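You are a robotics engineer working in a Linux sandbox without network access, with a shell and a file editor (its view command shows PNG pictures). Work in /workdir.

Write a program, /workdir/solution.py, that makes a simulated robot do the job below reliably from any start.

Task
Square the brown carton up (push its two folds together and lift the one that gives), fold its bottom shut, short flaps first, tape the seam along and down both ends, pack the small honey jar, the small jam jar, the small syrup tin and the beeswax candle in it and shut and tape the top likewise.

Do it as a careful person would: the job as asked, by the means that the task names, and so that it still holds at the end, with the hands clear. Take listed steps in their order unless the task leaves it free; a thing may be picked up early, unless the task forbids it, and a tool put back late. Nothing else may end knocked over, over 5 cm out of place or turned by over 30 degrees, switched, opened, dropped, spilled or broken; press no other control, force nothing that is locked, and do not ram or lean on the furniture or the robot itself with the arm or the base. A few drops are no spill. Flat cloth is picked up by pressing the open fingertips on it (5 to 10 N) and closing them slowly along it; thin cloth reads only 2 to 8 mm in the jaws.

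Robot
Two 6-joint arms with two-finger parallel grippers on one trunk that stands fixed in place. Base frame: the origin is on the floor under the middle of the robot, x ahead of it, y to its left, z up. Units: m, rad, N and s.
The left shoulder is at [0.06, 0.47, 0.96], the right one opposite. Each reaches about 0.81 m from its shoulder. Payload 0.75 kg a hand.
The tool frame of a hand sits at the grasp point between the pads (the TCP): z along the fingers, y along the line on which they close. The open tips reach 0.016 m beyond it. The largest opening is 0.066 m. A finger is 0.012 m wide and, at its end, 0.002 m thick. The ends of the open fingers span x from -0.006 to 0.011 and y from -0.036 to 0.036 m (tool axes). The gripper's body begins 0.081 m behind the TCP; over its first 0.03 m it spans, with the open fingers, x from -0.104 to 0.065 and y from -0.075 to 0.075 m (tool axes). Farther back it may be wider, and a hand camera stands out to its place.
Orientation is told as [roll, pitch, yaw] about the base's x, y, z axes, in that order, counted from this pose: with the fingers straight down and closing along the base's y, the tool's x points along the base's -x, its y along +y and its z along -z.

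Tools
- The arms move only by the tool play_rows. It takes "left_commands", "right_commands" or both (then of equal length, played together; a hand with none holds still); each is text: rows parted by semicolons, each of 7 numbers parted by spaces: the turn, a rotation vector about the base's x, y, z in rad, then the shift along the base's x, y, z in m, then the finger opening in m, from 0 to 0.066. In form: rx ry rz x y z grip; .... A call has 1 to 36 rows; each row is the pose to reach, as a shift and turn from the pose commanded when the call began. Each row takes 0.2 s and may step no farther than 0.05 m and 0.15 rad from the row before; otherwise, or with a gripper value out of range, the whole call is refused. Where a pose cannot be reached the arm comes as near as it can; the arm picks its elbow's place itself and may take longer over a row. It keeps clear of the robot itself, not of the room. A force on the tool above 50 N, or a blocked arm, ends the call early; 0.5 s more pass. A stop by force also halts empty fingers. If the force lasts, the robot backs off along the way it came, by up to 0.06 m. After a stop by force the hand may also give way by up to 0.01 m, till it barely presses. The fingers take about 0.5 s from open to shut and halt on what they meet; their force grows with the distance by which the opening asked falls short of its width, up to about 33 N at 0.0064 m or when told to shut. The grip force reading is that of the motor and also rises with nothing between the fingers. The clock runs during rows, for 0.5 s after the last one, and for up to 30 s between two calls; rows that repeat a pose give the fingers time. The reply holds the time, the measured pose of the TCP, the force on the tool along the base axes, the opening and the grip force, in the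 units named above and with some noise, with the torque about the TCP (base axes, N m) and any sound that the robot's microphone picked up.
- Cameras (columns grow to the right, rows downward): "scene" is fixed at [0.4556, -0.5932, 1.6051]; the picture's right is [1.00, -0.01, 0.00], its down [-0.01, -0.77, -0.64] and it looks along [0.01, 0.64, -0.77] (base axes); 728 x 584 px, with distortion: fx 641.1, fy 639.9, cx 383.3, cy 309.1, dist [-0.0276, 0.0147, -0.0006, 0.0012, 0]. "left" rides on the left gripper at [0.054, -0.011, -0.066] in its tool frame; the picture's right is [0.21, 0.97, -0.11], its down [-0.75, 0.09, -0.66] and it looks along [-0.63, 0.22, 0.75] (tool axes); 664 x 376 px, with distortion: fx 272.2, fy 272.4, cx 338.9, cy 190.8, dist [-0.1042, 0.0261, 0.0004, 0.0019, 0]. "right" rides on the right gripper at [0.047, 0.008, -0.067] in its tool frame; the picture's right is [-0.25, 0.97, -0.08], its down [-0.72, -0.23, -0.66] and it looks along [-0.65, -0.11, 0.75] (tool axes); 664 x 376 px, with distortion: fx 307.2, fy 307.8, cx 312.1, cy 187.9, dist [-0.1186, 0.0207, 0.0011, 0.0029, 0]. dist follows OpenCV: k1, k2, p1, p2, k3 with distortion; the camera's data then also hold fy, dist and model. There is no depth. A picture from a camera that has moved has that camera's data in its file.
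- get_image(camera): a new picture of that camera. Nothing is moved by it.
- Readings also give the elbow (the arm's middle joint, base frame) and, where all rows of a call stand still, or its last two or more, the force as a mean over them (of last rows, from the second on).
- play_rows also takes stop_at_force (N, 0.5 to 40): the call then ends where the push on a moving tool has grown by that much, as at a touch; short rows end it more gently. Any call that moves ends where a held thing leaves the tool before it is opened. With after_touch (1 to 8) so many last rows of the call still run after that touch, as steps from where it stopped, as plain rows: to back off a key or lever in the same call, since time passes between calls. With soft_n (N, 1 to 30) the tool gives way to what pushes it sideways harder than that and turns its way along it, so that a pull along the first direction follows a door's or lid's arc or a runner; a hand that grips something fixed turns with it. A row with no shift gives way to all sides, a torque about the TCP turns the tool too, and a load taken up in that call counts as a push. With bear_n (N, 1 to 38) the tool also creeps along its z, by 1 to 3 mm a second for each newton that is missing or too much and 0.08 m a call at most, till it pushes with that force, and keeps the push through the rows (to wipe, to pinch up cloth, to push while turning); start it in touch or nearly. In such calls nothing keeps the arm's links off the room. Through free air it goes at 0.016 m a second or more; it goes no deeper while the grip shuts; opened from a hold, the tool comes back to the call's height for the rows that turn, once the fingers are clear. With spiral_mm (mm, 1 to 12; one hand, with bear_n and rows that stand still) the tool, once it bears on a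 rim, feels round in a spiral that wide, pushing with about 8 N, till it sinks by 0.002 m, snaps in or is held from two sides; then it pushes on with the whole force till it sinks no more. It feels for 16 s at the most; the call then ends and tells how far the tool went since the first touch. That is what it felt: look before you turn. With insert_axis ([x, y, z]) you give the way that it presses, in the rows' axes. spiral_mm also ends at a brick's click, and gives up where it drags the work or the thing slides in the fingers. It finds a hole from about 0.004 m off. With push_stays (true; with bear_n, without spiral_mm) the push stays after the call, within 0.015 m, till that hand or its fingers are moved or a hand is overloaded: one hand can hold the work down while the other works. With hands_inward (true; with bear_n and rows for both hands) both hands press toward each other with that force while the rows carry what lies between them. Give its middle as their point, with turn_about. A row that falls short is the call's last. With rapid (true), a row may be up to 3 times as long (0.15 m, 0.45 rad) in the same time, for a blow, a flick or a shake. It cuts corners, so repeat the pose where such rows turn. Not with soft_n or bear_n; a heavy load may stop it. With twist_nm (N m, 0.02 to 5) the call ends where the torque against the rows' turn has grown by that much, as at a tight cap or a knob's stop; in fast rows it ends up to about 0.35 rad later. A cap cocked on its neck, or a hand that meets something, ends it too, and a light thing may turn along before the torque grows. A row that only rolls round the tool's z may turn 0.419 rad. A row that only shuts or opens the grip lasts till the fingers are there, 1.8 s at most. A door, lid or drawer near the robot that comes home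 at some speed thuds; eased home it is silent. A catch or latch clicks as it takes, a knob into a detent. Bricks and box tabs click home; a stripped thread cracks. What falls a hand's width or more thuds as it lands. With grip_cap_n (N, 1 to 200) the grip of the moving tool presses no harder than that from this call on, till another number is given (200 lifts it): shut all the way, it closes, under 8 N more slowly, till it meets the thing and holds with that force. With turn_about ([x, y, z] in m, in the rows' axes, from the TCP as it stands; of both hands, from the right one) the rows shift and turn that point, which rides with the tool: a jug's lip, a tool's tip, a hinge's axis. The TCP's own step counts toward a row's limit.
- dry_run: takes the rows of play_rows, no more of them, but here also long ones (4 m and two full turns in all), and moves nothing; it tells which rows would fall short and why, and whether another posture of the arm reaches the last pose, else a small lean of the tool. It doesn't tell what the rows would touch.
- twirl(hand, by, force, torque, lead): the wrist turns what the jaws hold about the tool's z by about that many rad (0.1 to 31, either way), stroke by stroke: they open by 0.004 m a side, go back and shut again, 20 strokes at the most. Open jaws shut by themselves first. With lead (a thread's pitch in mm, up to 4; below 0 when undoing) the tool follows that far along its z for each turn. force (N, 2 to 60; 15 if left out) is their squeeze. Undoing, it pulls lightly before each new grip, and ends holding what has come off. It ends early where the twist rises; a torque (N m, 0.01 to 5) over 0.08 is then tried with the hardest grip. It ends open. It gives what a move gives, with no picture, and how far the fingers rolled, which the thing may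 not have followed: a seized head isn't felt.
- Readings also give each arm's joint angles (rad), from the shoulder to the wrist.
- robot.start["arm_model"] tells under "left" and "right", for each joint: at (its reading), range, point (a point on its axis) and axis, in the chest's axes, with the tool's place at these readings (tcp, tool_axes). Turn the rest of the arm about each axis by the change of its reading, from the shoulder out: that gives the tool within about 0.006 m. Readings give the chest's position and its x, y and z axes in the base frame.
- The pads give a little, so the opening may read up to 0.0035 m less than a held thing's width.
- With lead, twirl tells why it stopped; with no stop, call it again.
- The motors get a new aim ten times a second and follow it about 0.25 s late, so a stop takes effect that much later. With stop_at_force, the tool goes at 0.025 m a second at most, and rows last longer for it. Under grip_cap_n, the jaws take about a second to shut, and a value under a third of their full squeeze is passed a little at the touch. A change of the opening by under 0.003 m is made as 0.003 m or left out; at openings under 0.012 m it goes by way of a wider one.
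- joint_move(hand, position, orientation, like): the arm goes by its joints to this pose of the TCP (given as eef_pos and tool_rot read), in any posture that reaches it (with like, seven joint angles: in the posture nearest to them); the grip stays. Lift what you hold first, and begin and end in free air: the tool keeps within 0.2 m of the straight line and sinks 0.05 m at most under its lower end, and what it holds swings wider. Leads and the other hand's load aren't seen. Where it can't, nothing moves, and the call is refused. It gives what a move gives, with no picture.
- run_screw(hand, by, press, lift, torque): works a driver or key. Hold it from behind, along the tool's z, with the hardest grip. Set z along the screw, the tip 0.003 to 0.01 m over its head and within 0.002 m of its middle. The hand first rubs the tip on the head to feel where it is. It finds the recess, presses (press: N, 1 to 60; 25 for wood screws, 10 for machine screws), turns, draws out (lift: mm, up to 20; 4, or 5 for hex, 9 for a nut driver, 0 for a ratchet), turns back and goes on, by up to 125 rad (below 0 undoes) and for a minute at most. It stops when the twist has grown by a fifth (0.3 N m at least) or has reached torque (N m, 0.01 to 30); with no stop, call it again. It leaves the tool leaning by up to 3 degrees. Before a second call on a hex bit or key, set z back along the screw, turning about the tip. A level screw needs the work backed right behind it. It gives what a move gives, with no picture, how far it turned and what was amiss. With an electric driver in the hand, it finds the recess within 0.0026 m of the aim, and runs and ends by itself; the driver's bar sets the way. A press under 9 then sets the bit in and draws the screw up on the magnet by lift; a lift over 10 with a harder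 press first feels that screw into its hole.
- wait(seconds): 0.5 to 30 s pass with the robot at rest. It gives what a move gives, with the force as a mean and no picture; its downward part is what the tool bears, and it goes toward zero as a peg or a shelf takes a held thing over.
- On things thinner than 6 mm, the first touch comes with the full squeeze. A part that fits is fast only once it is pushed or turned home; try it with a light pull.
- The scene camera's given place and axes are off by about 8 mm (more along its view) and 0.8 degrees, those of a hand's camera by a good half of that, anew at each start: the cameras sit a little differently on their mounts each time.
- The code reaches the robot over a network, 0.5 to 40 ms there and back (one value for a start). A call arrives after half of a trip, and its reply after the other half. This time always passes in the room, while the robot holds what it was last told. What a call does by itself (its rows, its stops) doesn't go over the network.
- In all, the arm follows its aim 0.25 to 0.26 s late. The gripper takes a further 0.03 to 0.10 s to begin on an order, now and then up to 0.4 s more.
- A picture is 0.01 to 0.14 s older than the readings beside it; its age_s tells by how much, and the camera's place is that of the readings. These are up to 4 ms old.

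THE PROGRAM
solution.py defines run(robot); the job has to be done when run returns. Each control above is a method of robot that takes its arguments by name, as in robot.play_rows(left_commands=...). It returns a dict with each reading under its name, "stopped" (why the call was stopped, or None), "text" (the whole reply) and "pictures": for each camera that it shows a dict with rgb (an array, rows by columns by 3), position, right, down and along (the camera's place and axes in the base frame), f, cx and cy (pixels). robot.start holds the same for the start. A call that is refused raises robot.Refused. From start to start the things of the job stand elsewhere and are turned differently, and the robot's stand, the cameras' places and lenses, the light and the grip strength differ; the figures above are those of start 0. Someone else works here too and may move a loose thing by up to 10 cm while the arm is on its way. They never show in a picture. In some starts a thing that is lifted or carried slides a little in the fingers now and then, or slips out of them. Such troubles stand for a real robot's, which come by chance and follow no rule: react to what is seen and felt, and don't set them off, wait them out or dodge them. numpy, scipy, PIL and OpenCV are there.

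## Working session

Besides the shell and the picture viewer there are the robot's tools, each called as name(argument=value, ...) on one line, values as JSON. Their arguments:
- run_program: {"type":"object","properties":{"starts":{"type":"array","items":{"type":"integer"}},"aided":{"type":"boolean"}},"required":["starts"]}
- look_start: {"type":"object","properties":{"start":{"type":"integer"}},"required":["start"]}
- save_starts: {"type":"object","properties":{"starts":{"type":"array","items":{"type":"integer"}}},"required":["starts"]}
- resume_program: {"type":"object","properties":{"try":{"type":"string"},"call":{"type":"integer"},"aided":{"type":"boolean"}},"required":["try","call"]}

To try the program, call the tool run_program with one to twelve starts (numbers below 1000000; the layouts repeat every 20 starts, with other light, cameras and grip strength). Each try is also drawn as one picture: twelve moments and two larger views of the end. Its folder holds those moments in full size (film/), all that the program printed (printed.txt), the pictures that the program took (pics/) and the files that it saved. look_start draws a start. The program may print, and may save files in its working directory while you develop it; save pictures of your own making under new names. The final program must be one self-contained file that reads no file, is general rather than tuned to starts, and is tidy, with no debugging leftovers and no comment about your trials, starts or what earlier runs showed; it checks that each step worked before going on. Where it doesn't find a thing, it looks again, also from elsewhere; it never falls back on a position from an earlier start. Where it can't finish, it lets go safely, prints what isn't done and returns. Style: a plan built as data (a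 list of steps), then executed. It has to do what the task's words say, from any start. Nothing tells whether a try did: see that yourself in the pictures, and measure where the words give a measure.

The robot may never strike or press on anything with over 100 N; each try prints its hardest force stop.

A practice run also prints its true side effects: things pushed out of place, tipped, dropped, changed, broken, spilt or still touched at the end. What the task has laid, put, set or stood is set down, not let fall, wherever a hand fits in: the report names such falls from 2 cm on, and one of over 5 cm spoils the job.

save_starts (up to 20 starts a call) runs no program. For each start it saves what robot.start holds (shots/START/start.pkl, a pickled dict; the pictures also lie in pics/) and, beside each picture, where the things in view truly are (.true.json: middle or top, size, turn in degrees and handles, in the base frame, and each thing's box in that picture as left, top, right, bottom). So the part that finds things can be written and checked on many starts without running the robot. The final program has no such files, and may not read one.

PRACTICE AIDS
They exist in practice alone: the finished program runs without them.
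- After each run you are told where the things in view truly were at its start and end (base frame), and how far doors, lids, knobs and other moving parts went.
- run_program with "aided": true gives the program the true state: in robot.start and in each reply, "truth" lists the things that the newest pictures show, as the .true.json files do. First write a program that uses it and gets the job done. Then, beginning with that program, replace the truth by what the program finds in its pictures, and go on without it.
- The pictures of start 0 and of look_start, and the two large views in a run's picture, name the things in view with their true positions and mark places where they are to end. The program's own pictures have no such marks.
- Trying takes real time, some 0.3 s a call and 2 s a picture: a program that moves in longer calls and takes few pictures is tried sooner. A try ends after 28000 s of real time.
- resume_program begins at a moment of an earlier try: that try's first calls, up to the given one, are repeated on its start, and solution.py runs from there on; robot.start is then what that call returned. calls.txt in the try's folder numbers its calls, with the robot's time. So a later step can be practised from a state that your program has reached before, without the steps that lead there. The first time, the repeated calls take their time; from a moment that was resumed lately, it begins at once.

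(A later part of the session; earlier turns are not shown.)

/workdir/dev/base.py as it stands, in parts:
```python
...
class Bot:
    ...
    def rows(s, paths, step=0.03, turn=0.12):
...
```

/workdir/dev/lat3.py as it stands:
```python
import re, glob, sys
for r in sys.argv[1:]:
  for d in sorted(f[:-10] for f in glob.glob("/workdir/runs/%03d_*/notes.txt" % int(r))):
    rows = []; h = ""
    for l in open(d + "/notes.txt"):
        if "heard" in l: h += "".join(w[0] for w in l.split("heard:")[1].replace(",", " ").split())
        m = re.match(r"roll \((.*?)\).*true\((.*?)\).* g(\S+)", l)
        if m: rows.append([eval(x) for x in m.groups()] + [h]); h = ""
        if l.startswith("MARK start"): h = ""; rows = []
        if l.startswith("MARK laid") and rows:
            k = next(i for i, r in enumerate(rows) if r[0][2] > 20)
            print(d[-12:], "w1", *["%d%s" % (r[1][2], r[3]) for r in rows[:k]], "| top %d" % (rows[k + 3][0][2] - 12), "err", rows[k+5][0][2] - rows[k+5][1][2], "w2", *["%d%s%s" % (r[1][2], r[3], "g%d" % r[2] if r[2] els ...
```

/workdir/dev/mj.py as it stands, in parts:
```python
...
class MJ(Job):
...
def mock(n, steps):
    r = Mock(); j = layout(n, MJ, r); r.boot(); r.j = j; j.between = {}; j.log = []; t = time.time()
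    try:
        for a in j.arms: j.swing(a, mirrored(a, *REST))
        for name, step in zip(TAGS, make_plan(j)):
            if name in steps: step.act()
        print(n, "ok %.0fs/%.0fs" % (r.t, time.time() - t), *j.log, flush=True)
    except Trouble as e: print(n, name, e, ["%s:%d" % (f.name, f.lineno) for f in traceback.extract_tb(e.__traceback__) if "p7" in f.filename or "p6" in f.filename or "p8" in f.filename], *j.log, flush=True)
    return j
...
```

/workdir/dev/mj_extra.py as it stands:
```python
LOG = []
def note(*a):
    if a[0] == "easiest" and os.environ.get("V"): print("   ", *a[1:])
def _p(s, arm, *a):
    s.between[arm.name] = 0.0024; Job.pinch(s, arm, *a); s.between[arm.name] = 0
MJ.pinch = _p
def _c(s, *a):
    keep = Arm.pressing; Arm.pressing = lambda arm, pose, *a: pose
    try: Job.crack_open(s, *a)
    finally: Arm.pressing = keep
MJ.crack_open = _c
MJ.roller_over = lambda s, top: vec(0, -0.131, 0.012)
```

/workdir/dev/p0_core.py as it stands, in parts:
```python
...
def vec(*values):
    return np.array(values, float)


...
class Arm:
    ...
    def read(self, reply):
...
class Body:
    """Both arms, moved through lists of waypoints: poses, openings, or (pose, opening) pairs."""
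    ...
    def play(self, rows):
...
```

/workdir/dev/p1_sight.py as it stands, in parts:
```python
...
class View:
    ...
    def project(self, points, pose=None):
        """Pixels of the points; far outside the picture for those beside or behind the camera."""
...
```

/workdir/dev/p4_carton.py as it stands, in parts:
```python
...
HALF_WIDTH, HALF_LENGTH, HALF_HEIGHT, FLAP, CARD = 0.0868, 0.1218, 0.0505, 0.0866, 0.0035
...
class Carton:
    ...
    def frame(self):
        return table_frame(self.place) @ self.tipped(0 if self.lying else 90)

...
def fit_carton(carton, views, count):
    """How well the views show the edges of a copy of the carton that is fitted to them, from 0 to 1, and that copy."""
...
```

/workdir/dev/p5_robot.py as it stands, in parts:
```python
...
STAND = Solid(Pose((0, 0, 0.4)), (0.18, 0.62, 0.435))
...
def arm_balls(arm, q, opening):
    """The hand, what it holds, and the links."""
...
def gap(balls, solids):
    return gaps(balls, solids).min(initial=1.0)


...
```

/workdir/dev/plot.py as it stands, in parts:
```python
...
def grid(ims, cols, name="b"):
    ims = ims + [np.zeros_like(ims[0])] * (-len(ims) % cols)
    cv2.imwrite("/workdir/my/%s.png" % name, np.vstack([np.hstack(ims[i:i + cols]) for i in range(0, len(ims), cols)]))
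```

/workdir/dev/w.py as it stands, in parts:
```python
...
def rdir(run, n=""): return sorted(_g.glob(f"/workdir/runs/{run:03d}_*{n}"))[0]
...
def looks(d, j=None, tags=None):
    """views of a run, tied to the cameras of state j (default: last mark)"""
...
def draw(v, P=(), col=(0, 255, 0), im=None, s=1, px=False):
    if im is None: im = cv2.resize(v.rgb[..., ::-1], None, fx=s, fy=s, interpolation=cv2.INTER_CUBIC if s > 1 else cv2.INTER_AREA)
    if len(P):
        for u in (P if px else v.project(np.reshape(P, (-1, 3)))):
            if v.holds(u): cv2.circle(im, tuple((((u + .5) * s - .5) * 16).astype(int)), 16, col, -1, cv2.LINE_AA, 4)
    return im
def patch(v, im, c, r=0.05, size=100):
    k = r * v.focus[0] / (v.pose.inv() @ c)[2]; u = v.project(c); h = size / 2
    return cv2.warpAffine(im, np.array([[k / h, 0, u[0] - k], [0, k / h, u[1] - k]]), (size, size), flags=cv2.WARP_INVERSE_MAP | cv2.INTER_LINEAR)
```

```bash
cd /workdir/dev; for d in ../runs/102_*; do grep -E '^tape' $d/notes.txt | cut -c6-30; done > /tmp/t.txt; python3 lat3.py 102 | cut -c10-130 > /tmp/u.txt; paste /tmp/t.txt /tmp/u.txt
```

```text
#########################	304 w1 -42 -44r -30 -14r | top -6 err 3 w2 -10r -25r -45r 67s
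...######################	304 w1 -44 -48r -32 -15 | top -5 err -1 w2 -7r -23 -24r -43r 71s
#########################	304 w1 -43 -45r -33 -15r | top -5 err 0 w2 -10 -13r -26r -47r 69s
#########################	400 w1 -40 -44r -26 -9 | top -4 err 7 w2 -13 -15r -28r -51r 64s
#########################	400 w1 -44 -45 -47r -32r -17r | top -2 err 3 w2 -12 -14r -28r -49r 66s
...######################	401 w1 -47r -33 -14 | top -1 err 6 w2 -16g-1 -20g-4 -19g-7 -19g-10 -17g-13 -13g-14 -11rg-16 -28rg-17 -48rg-18 66sg-4
...######################	401 w1 -47 -51r -39 -21 | top -1 err 7 w2 -18g-1 -21g-4 -19g-8 -15g-11 -15g-14 -12rg-16 -24rg-16 -45rg-16 65sg-4
#########################	401 w1 -44r -32 -14 | top -1 err 7 w2 -16g-1 -22g-4 -16g-7 -17g-10 -16g-13 -12g-14 -11rg-16 -29rg-18 -48rg-19 68sg-1
...######################	401 w1 -50 -57rsr -42sr -26 | top -3 err 7 w2 -20g-1 -30g-6 -23g-10 -21g-14 -17g-16 -12rg-16 -25rg-16 -38g-16 -38g-16 63s
...######################	401 w1 -48 -56rsr -43 -24 | top -1 err 6 w2 -18g-1 -28g-6 -21g-10 -18g-14 -12g-16 -12rg-16 -26rg-17 -38g-17 -39g-17 64rsg
...######################	401 w1 -49 -56rsr -46 -26 | top -1 err 7 w2 -21g-1 -33g-7 -29g-11 -21g-14 -19rg-16 -26rg-16 -40g-16 -40g-16 63sg-4
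...######################	402 w1 -48 -52r -37 -18 | top -2 err 5 w2 -14r -27r -47r 64s
...######################	402 w1 -41 -42r -29 -9 | top -15 err 9 w2 -18 -18 -19r -31r -51r 58s
#########################	402 w1 -41 -43 -44r -32r -14r | top -16 err 8 w2 -17 -19 -18r -31 -50 57
.........................	402 w1 -38 -42 -43 -41 -24 | top -4 err 0 w2 -11 -10 -12 -23 -37 67
.........................	402 w1 -31 -35 -38 -38 -19 | top -14 err 5 w2 -14 -13 -12 -26 -32 69
.........................	402 w1 -25 -28 -30 -31 -16 | top -16 err 6 w2 -15 -14 -11 -25 -28 74
...######################	403 w1 -41 -44r -27 -8 | top -4 err 3 w2 -11g-1 -14rg-2 -27rg-2 -46rg-4 66sg-4
#########################	403 w1 -37r -19 -4 | top -4 err 3 w2 -13g-1 -15rg-2 -28rg-2 -51rg-4 65sg-4
#########################	403 w1 -42 -45r -28 -12r | top -2 err 1 w2 -10r -24 -30rg-1 -47rg-1 67sg-1
#..######################	405 w1 -40 -41r -28 -14 | top -2 err 4 w2 -15g-1 -25g-6 -22g-9 -15rg-11 -25rg-12 -44rg-13 62sg-10
#..######################	405 w1 -49 -50r -39 -22 | top -2 err 6 w2 -20g-2 -20g-6 -18g-8 -15g-9 -15rg-11 -33rg-15 -47rg-16 61sg-11
#########################	406 w1 -40 -40r -25 -8r | top -2 err 1 w2 -10r -25r -46r 68s
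##.######################	406 w1 -43r -27r -10 | top -1 err 1 w2 -10r -25 -30r -44r 70s
#########################	406 w1 -41r -26 -11r | top 0 err -1 w2 -9r -23r -43r 70s
```

```bash
cd /workdir/dev; cat > legs.py <<'E'
"""legs.py RUN side start:idx ... : the tape on an end wall"""
exec(open("w.py").read())
ims=[]; run=int(sys.argv[1]); side=int(sys.argv[2])
for a in sys.argv[3:]:
    st,idx=map(int,a.split(":"))
    j,V=looks(rdir(run,st),tags=["laid"])
    groups=[]
    for v in V:
        if not groups or v.n-groups[-1][0].n>30: groups.append([])
        groups[-1].append(v)
    v=groups[idx][int(side<0)]; c=v.then.carton.frame@vec(0,side*HALF_LENGTH,0.03)
    im=patch(v,draw(v),c,0.075,240)[::-1,::-1].copy(); cv2.putText(im,a,(4,14),0,0.5,(0,255,255)); ims.append(im)
grid(ims,4)
E
python3 legs.py 102 -1 304:1 401:0 401:3 402:0 402:1 403:0 405:0 406:1
```

```text
(no output)
```

View /workdir/my/b.png

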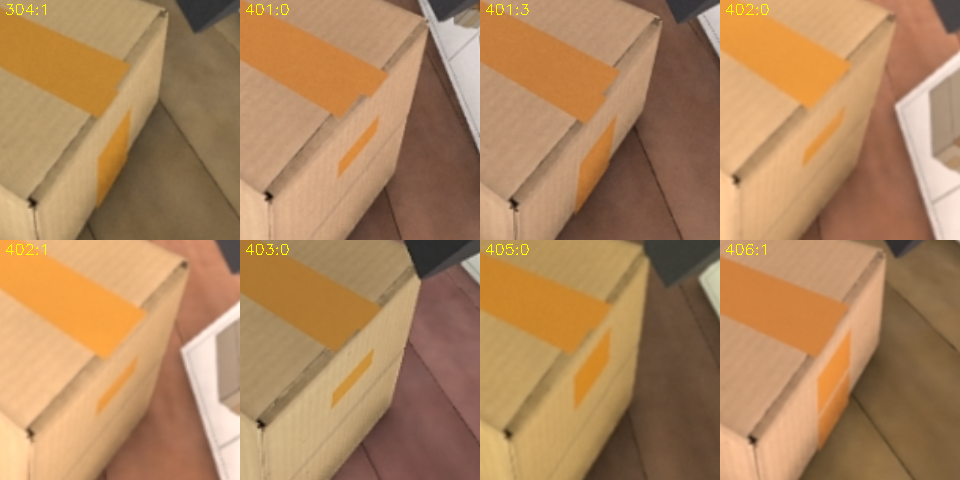

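```bash
cd /workdir/dev; w() { awk -v k=$2 '/MARK start/{c++} c==k' ../runs/$1/notes.txt | grep -E '^roll|heard' | head -$3 | cut -c1-90 | sed 's/TEXT [0-9]* heard: //' | awk '/^roll/{print h, $0; h="   "; next} {h=$0}' ; echo; }; w 102_start403 1 8; w 102_start403 2 7; w 102_start406 2 7; w 102_start401 1 6; w 102_start402 1 7; w 098_start308 3 6; w 098_start316 1 7; diff <(sed -n '/def run_wall/,/def tape(/p' ../runs/098_start304/solution.py) <(sed -n '/def run_wall/,/def tape(/p' ../solution.py) | cut -c1-130 | head -0
```

```text
 roll (6,-130,-38) F(10,-9,-11) true(-1,-136,-41) slip(0,4,4)(0,0) carton(1,3,0) g0
rip roll (4,-130,-40) F(9,-10,-9) true(-4,-136,-44) slip(0,4,4)(-1,0) carton(1,3,0) g1
    roll (4,-128,-21) F(0,-3,-10) true(0,-136,-27) slip(-1,5,3)(0,1) carton(1,3,0) g0
    roll (6,-128,-2) F(-1,-3,-12) true(0,-136,-8) slip(-1,5,4)(0,1) carton(1,3,0) g0
    roll (8,-105,35) F(13,-4,-5) true(2,-109,32) slip(2,5,4)(0,1) carton(1,-5,0) g0
snap, rip roll (4,-108,13) F(2,-1,9) true(1,-108,11) slip(1,4,3)(1,0) carton(1,-5,0) g0

rip roll (4,-128,-38) F(9,-7,-10) true(-4,-135,-37) slip(-2,3,4)(-1,-1) carton(0,4,0) g1
    roll (5,-127,-17) F(-1,-1,-11) true(-2,-136,-19) slip(-3,4,3)(-1,0) carton(0,4,0) g0
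    roll (6,-126,-1) F(0,-1,-12) true(-2,-136,-4) slip(-3,5,4)(-1,1) carton(0,4,0) g0
    roll (7,-106,34) F(11,-3,-6) true(1,-106,35) slip(-1,4,3)(-1,1) carton(1,-5,0) g0
rip roll (2,-108,11) F(0,-1,9) true(-6,-107,11) slip(-1,4,3)(-1,0) carton(1,-5,0) g0

rip roll (4,-132,-39) F(8,-9,-11) true(2,-137,-43) slip(1,3,1)(0,0) carton(0,3,0) g0
rip roll (4,-131,-24) F(8,-10,-13) true(3,-136,-27) slip(1,3,2)(0,0) carton(0,3,0) g0
    roll (4,-131,-7) F(7,-9,-12) true(2,-136,-10) slip(1,4,2)(0,0) carton(0,3,0) g0
    roll (7,-106,34) F(10,-3,-8) true(5,-108,32) slip(2,3,2)(0,0) carton(0,-1,0) g0

rip roll (5,-136,-38) F(8,-12,-10) true(6,-137,-47) slip(3,3,0)(0,2) carton(0,0,0) g0
    roll (5,-135,-24) F(0,-3,-11) true(4,-136,-33) slip(3,3,0)(0,2) carton(0,0,0) g1
    roll (7,-135,-4) F(0,-3,-13) true(6,-137,-14) slip(3,4,1)(0,2) carton(0,0,0) g1
    roll (8,-106,34) F(11,-4,-6) true(7,-107,30) slip(4,1,0)(0,1) carton(0,-1,0) g0

 roll (6,-133,-40) F(10,-11,-10) true(1,-136,-48) slip(7,3,1)(-1,1) carton(1,6,0) g0
rip roll (4,-131,-40) F(6,-8,-9) true(-1,-137,-52) slip(7,4,1)(-1,2) carton(2,6,0) g0
    roll (4,-131,-24) F(0,-3,-11) true(0,-136,-37) slip(8,4,0)(-1,2) carton(2,6,0) g0
    roll (4,-131,-6) F(-2,-3,-12) true(1,-135,-18) slip(8,4,0)(0,2) carton(2,6,0) g0
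    roll (7,-105,34) F(13,-5,-4) true(5,-114,24) slip(9,4,0)(0,2) carton(2,1,0) g0

rip roll (3,-131,-39) F(7,-9,-12) true(0,-135,-39) slip(1,4,1)(0,-1) carton(0,3,0) g0
    roll (3,-130,-23) F(8,-8,-13) true(-1,-136,-25) slip(1,5,2)(-1,-1) carton(0,3,0) g0
    roll (4,-130,-6) F(7,-8,-12) true(0,-136,-8) slip(1,5,2)(-1,-1) carton(0,3,0) g0
    roll (7,-107,33) F(10,-4,-10) true(4,-107,31) slip(4,4,2)(-1,-1) carton(0,-2,0) g0

rip roll (6,-137,-37) F(9,-12,-9) true(-2,-135,-43) slip(5,3,2)(-2,0) carton(1,1,0) g0
rip roll (5,-136,-23) F(0,-4,-12) true(-2,-136,-31) slip(5,3,2)(-2,1) carton(1,1,0) g0
    roll (5,-136,-5) F(-1,-4,-12) true(-2,-136,-13) slip(5,3,2)(-2,1) carton(1,1,0) g0
    roll (7,-105,34) F(12,-3,-4) true(-1,-112,26) slip(6,4,3)(-2,1) carton(1,1,0) g0
```

```bash
cd /workdir/dev; cat > t1.py <<'E'
exec(open("w.py").read())
note=lambda *a:None
ims=[]
for a in "304:1 401:0 401:1 401:2 401:3 402:0 402:1 403:0 403:1 405:0 406:1 400:0".split():
    st,idx=map(int,a.split(":"))
    j,V=looks(rdir(102,st),tags=["laid"])
    groups=[]
    for v in V:
        if not groups or v.n-groups[-1][0].n>30: groups.append([])
        groups[-1].append(v)
    g=groups[idx][:3]; fit,C=fit_carton(g[0].then.carton,g,4)
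    top, end = HALF_HEIGHT + CARD / 2, HALF_LENGTH + CARD / 2; v=g[1]
    zz,xx=np.meshgrid(top-np.arange(-25,125,0.5)/1000,np.arange(-100,100)/1000,indexing="ij")
    px=v.project(C.frame@np.stack([xx,xx*0-end,zz],-1)).astype(np.float32)
    im=cv2.remap(v.rgb[...,::-1],px[...,0],px[...,1],cv2.INTER_CUBIC)
    for z in range(50,260,20): im[z,90:110:2]=(0,0,0)
    cv2.putText(im,a,(4,290),0,0.5,(0,0,0)); ims.append(im)
grid(ims,6)
E
python3 t1.py; sed -i 's/for r in rows\[:k\]\], "| top/for r in rows[:k + 5]], "| top/' lat3.py; python3 lat3.py 98 102 | cut -d'|' -f1 | cut -c10- | paste - - | column -t -s$'\t'
```

```text
bash: column: command not found
```

View /workdir/my/b.png

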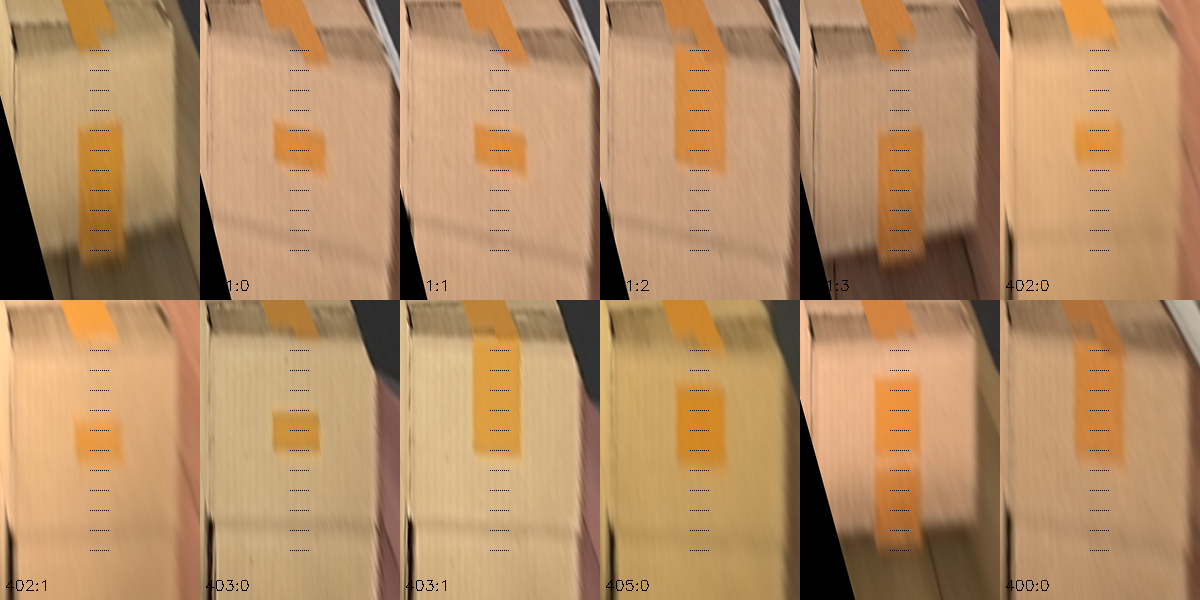

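```bash
cd /workdir/dev; python3 lat3.py 98 102 | cut -d'|' -f1 | cut -c10- | awk '{printf "%-62s", $0; if (NR%2==0) print ""}'
```

```text
304 w1 -40 -43r -28 -11 30 11r 11rr 12rrrr 5                  304 w1 -42 -44r -28 -12r 31 11r 11rr 12rrrr 5                 
304 w1 -40 -42r -28 -11 30 11r 12rr 12rrrr 3                  308 w1 -40 -42r -27 -9r 29 11r 11rr 10rrrr -2r                
308 w1 -40 -43r -25 -9r 30 11r 10rr 10rrrr -3r                308 w1 -39r -25 -8 31 11r 12rr 12rrrr -6                      
311 w1 -39r -22 -3 31 11r 11rr 11rrrrr -3                     315 w1 -37r -23 -5 34 12r 11rr 8rrrrr -2                      
316 w1 -43r -31r -13 26 11r 12rr 12rrrr -2                    316 w1 -40 -42r -29r -12r 30 12r 12rr 13rrrr -1               
317 w1 -39r -25 -8r 32 11r 11rr 11rrrr -1                     317 w1 -36r -26 -8r 33 11r 10rr 11rrrr -1                     
317 w1 -38r -31 -13r 32 11r 11rr 12rrrr -2                    319 w1 -38r -25 -7 32 10r 11rr 11rrrr -4                      
319 w1 -37 -43r -31r -16r 30 11r 11rr 12rrrr -3               319 w1 -40r -27 -11r 31 12r 12rr 12rrrr -3                    
304 w1 -42 -44r -30 -14r 30 11r 11rr 12rrrr -6                304 w1 -44 -48r -32 -15 30 12sr 12rr 13rrrr -3                
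304 w1 -43 -45r -33 -15r 28 12r 12rr 13rrrr -4                400 w1 -40 -44r -26 -9 33 10r 10rr 9rrrr -9                   
400 w1 -44 -45 -47r -32r -17r 31 12r 11rr 12rrrr -6           401 w1 -47r -33 -14 30 10sr 10rr 10rrrr -8                    
401 w1 -47 -51r -39 -21 29 10sr 9rr 10rrrr -9                 401 w1 -44r -32 -14 29 10r 10rr 10rrrr -10                    
401 w1 -50 -57rsr -42sr -26 28 11sr 11rr 11rrrrr -9           401 w1 -48 -56rsr -43 -24 28 11sr 11rr 11rrrr -10             
401 w1 -49 -56rsr -46 -26 27 11sr 11rr 11rrrr -10             402 w1 -48 -52r -37 -18 24 10sr 11rr 12rrrr -5                
402 w1 -41 -42r -29 -9 30 12sr 11rr -1rrrr -14                402 w1 -41 -43 -44r -32r -14r 30 12r 12rr -2rrrr -13          
402 w1 -38 -42 -43 -41 -24 23 14 15 15 -7                     402 w1 -31 -35 -38 -38 -19 27 14 14 7 -11                     
402 w1 -25 -28 -30 -31 -16 31 15 16 11 -11                    403 w1 -41 -44r -27 -8 32 11sr 10rr 9rrrrr -6                 
403 w1 -37r -19 -4 35 11r 11rr 9rrrrr -8                      403 w1 -42 -45r -28 -12r 32 12r 11rr 13rrrrr -7               
405 w1 -40 -41r -28 -14 30 10sr 11rr 11rrrr -5                405 w1 -49 -50r -39 -22 19 11sr 10rr 11rrrr -6                
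406 w1 -40 -40r -25 -8r 31 11r 11rr 10rrrr -8r                406 w1 -43r -27r -10 32 12sr 12rr 12rrrr -6                   
406 w1 -41r -26 -11r 30 12r 12rr 12rrrr -6                    
```

```bash
cd /workdir/dev; R=../runs/102_start405; grep -m1 -B8 -A9 TROUBLE $R/notes.txt | grep -v '^   ' | cut -c1-130; n=$(grep -m1 "left the tool" $R/notes.txt | cut -d' ' -f2); grep ^R $R/trace.txt | grep -B4 "^R $n "; echo; R=../runs/102_start402; grep -E "^(picked tape|sagged|straight|hoisted|tape|put tape|again.* ta)" $R/notes.txt | cut -c1-100 | sed 's/F([^)]*)//'
```

```text
easiest look 0 0
easiest look 0 0
track 0.84 moved1 (0,0,0) yaw-0 sh-2/-1 fl(53,88,45,88)/(53,88,46,88)
MARK aslant call 149 t=281.6
again 2 True ta1.00/150(1,0,1)
picked tape gun right w0.022 score 1.00 27.0
TEXT 157 stopped in row 7 (right hand): the held thing left the tool; the commanded pose is now the measured one
TROUBLE tape the bottom [1899, 1781, 233, 271, 2171, 1173] the move was stopped in row 7 (right hand): the held thing left the too
again 3 True ta1.00/212(1,1,1)
easiest look 0 0
easiest look 0 0
track 0.82 moved0 (0,0,0) yaw-0 sh-1/-1 fl(53,88,45,88)/(53,88,46,88)
MARK aslant call 173 t=316.1
again 2 True ta0.99/140(1,1,1)
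picked tape gun right w0.022 score 0.99 27.1
MARK gun call 183 t=341.7
easiest look 0 0
R 151 (380,-547,833) (-2,-1,-1) q(-6,-1,251,-90,33,-180) (0,0,0,1,0,-2) F(8,0,-4) w0.0435/0
R 154 (346,-524,803) (1,-1,1) q(-17,13,232,-4,68,-270) (0,0,0,0,0,0) F(-6,1,1) w0.0435/0
R 155 (346,-524,753) (-3,0,0) q(-17,29,234,-4,50,-270) (0,0,1,-1,0,1) F(0,0,5) w0.0217/26
R 156 (352,-526,766) (-1,0,-2) q(-17,24,235,-5,50,-269) (0,1,0,0,-1,0) F(8,-1,-11) w0.0217/27
R 157 (326,-520,923) (20,-5,-89) q(-17,-21,222,-4,113,-270) (0,23,11,-1,-38,0) F(1,-2,0) w0.0000/18

again 2 True ta0.95/84(1,2,0)
picked tape gun right w0.022 score 0.95 33.4
sagged (8,30,94)  true(28,23,94) slip(3,3,-6)(6,0) carton(0,2,0) g0
straight (8,31,94)  true(3,27,93) slip(2,2,1)(-2,0) carton(0,2,0) g0
hoisted 0.0000 (385,-669,933)  true(-425,-377,-134) slip(-8,1,-46)(45,0) carton(406,-63,92
put tape gun (-2,-1,0)
tape ...###################### aim 0.0048
again 2 True ta0.95/83(2,2,1)
picked tape gun right w0.022 score 0.95 32.7
sagged (6,30,94)  true(33,23,93) slip(3,2,-8)(8,0) carton(1,4,0) g0
straight (6,32,94)  true(3,25,93) slip(2,2,0)(-1,0) carton(1,4,0) g0
hoisted 0.0000 (386,-668,932)  true(-424,-394,-111) slip(-2,1,-36)(38,0) carton(408,-64,92
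put tape gun (0,0,0)
tape ...###################### aim 0.0046
again 2 True ta0.95/84(1,2,0)
picked tape gun right w0.022 score 0.95 32.5
sagged (6,28,91)  true(28,22,90) slip(3,2,-7)(6,0) carton(1,3,0) g0
straight (6,28,91)  true(0,23,90) slip(2,2,0)(-2,0) carton(1,3,0) g0
hoisted 0.0000 (387,-668,933)  true(-424,-376,-130) slip(-4,2,-43)(44,0) carton(413,-67,9
put tape gun (-1,-1,-1)
tape ######################### aim 0.0048
again 2 True ta0.95/47(6,2,0)
picked tape gun right w0.022 score 0.95 33.1
sagged (9,31,93)  true(126,36,117) slip(3,2,-37)(35,0) carton(0,2,0) g0
straight (8,32,91)  true(4,25,85) slip(7,2,1)(-1,0) carton(0,2,0) g0
hoisted 0.0000 (385,-667,934)  true(-408,-361,-64) slip(-12,2,-56)(48,0) carton(411,-78,83
put tape gun (-1,0,-1)
tape ......................... aim 0.0092
again 2 True ta0.95/82(1,2,1)
picked tape gun right w0.022 score 0.95 33.1
sagged (13,30,94)  true(21,26,94) slip(1,2,-2)(2,0) carton(0,2,0) g0
straight (12,31,93)  true(9,27,93) slip(2,2,0)(-1,0) carton(0,2,0) g0
hoisted 0.0000 (390,-666,931)  true(-387,-380,-39) slip(-1,2,-42)(40,0) carton(413,-98,83
put tape gun (0,0,-1)
tape ......................... aim 0.0141
again 2 True ta0.95/84(1,2,1)
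picked tape gun right w0.022 score 0.95 33.1
sagged (16,31,94)  true(21,25,94) slip(1,3,-1)(1,0) carton(0,2,0) g0
straight (15,31,93)  true(14,29,92) slip(1,1,0)(-1,0) carton(0,2,0) g0
hoisted 0.0000 (393,-667,932)  true(-404,-377,-49) slip(-3,2,-45)(44,1) carton(410,-81,837
put tape gun (0,-1,0)
tape ......................... aim 0.0205
```

```bash
cd /workdir/dev; cat > wl <<'E'
#!/bin/bash
# wl RUN_startS k n : the first n lines of the k-th strip
awk -v k=$2 '/MARK start/{c++} c==k' /workdir/runs/$1/notes.txt | awk '/MARK laid/{exit} {print}' | grep -E '^roll|heard|^again' | cut -c1-95 | sed 's/TEXT [0-9]* heard: //' | awk '/^roll|^again/{print $0, h; h=""; next} {h=$0}' | sed 's/^roll //' | head -${3:-99}; echo
E
chmod +x wl; ./wl 102_start402 4; ./wl 102_start402 2 | tail -n +6 | head -4; grep -E "^held|MARK (start|gun|aslant)" ../runs/102_start402/notes.txt | cut -c1-150 | sed -n 13,16p
```

```text
(7,-134,-29) F(6,-8,-5) true(-33,-138,-38) slip(10,3,13)(-11,1) carton(1,6,0) g0 
(5,-133,-30) F(5,-8,-6) true(-36,-138,-42) slip(10,4,13)(-11,2) carton(1,6,0) g0 
(3,-130,-31) F(4,-8,-4) true(-41,-138,-43) slip(9,4,14)(-12,2) carton(1,6,0) g0 
(0,-128,-29) F(8,-11,-13) true(-47,-137,-41) slip(9,5,14)(-13,2) carton(1,6,0) g1 
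(1,-128,-12) F(7,-11,-13) true(-46,-138,-24) slip(8,5,14)(-13,2) carton(1,6,0) g1 
(7,-106,33) F(11,-3,-9) true(-29,-110,23) slip(11,3,11)(-10,1) carton(1,-1,0) g0 
(9,-108,22) F(3,-2,12) true(-29,-108,14) slip(10,1,12)(-11,0) carton(1,-1,0) g0 
(3,-44,11) F(10,-2,2) true(-39,-45,15) slip(-1,2,13)(-12,0) carton(1,-1,0) g0 
(2,118,8) F(-7,-6,4) true(-44,118,15) slip(-3,3,14)(-13,1) carton(1,-1,0) g-0 
(8,148,-7) F(2,2,-1) true(-40,155,-7) slip(-2,2,15)(-12,0) carton(2,-5,4) g-0 
again L(30,-11,57) e(-3,-24,56) F(0,-20,27) R(23,323,157) e(1,0,3) F(1,2,0) kb=90 kt=53 fb=90 f 
(7,124,-11) F(11,11,-12) true(-32,142,-11) slip(-2,2,16)(-13,0) carton(-9,-14,4) g-0 
(5,119,-10) F(7,7,-10) true(-33,137,-10) slip(-1,2,15)(-13,0) carton(-9,-14,4) g-0 
(5,118,-10) F(7,9,-8) true(-35,138,-12) slip(-1,1,16)(-13,0) carton(-9,-14,4) g-0 
(7,118,-20) F(-8,-6,1) true(-32,138,-23) slip(-2,1,15)(-13,0) carton(-9,-14,4) g-0 
(8,118,-33) F(-12,-8,6) true(-33,139,-37) slip(-1,1,16)(-14,-1) carton(-9,-14,4) g-0 
(8,169,67) F(0,0,-11) true(-32,185,67) slip(-2,1,16)(-13,0) carton(-8,-13,4) g-0 

(5,-108,13) F(1,-1,10) true(-1,-106,12) slip(1,2,0)(-2,0) carton(1,-4,0) g0 snap, rip
(3,-44,12) F(11,-2,2) true(-2,-44,11) slip(0,3,0)(-1,1) carton(1,-4,0) g0 rip, rip
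(0,127,-3) F(-4,-4,-3) true(-6,131,-1) slip(0,3,1)(-1,1) carton(2,-8,0) g-0 rip, rip, rip, rip
(7,148,-6) F(1,2,0) true(1,155,-14) slip(0,2,1)(-1,0) carton(2,-8,10) g-0 
MARK aslant call 556 t=1150.3
MARK gun call 566 t=1174.7
held L(-1,23,56) e(-9,-24,52) F(-2,-7,28) R(31,-336,162) e(9,6,44) F(-16,17,21) kb=90 kt=90 fb=90 ft=90 lb=90 lt=90 lw=90 rb=90 rt=90
MARK start call 578 t=1206.4
```

```bash
cd /workdir/dev; cat >> mj_extra.py <<'E'
NEAR = {}
def _play(s, rows):
    who = [f.name for f in traceback.extract_stack() if "p7" in f.filename][-2:]; who = (who[0] if who[-1] in ("work", "roll") else who[-1]) + ("T" if s.packed else "")
    for arm, R in rows.items():
        B = np.vstack([arm_balls(arm, q, w) for q, w in R[::2] + R[-1:]])
        for name, solids, lim in (("leaf", s.leaflet.solids(), 0.015), ("stand", [STAND], 0.01)) + tuple((t.name[:3], t.solids(), 0.002) for t in (*s.items, s.gun) if who[:4] not in ("pack", "make", "take", "retu")):
            g = gap(B, solids)
            if g < lim: NEAR[who + ":" + name] = min(NEAR.get(who + ":" + name, 1), g)
        if who.startswith(("run_wall", "lay_tape")) and arm is s.right:
            g = gap(B, [s.table])
            if g < 0.012: NEAR[who + ":table"] = min(NEAR.get(who + ":table", 1), g)
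    Body.play(s, rows)
MJ.play = _play
E
sed -i 's|print(n, "ok %.0fs/%.0fs" % (r.t, time.time() - t), \*j.log, flush=True)|print("    packing -", ",".join("%s%.0f" % (k, v * 1000) for k, v in NEAR.items())); NEAR.clear(); print(n, "ok %.0fs/%.0fs" % (r.t, time.time() - t), *j.log, flush=True)|' mj.py
cat > m4 <<'E'
#!/bin/bash
/workdir/dev/m3 | sed 's/ dragd//g; s/ ([0-9]*,-\?[0-9]*,[0-9]*)[lr]//g'
E
./m4
```

```text
0: run_wallT:stand-6,lay_tapeT:stand-2; 1: run_wallT:stand-16,lay_tapeT:stand-12; 2: lay_tapeT:leaf-19,run_wallT:leaf-15,run_wallT:stand-17,lay_tapeT:stand-13; 3: run_wallT:stand-10,lay_tapeT:stand-6; 4: run_wallT:stand-4,lay_tapeT:stand0; 5: run_wallT:stand-7,lay_tapeT:stand-3; 6: run_wallT:stand-9,lay_tapeT:stand-5; 7: run_wallT:stand-6,lay_tapeT:stand-2; 8: run_wallT:stand-16,lay_tapeT:stand-12; 9: lay_tapeT:leaf-19,run_wallT:leaf-23,run_wallT:stand-7,lay_tapeT:stand-3; 10: lay_tapeT:leaf8,run_wallT:leaf12,run_wallT:stand-9,lay_tapeT:stand-5; 11: lay_tapeT:leaf-28,run_wallT:leaf-24,run_wallT:stand-3,lay_tapeT:stand1; 12: run_wallT:stand-14,lay_tapeT:stand-10; 13: lay_tapeT:leaf13,run_wallT:leaf14,run_wallT:stand-14,lay_tapeT:stand-10; 14: run_wallT:stand-13,lay_tapeT:stand-9; 15: run_wallT:stand-16,lay_tapeT:stand-12; 16: run_wallT:stand-16,lay_tapeT:stand-12; 17: run_wallT:stand-13,lay_tapeT:stand-9; 18: run_wallT:stand-11,lay_tapeT:stand-7; 19: lay_tapeT:leaf0,run_wallT:leaf2,run_wallT:stand-9,lay_tapeT:stand-5; 
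```

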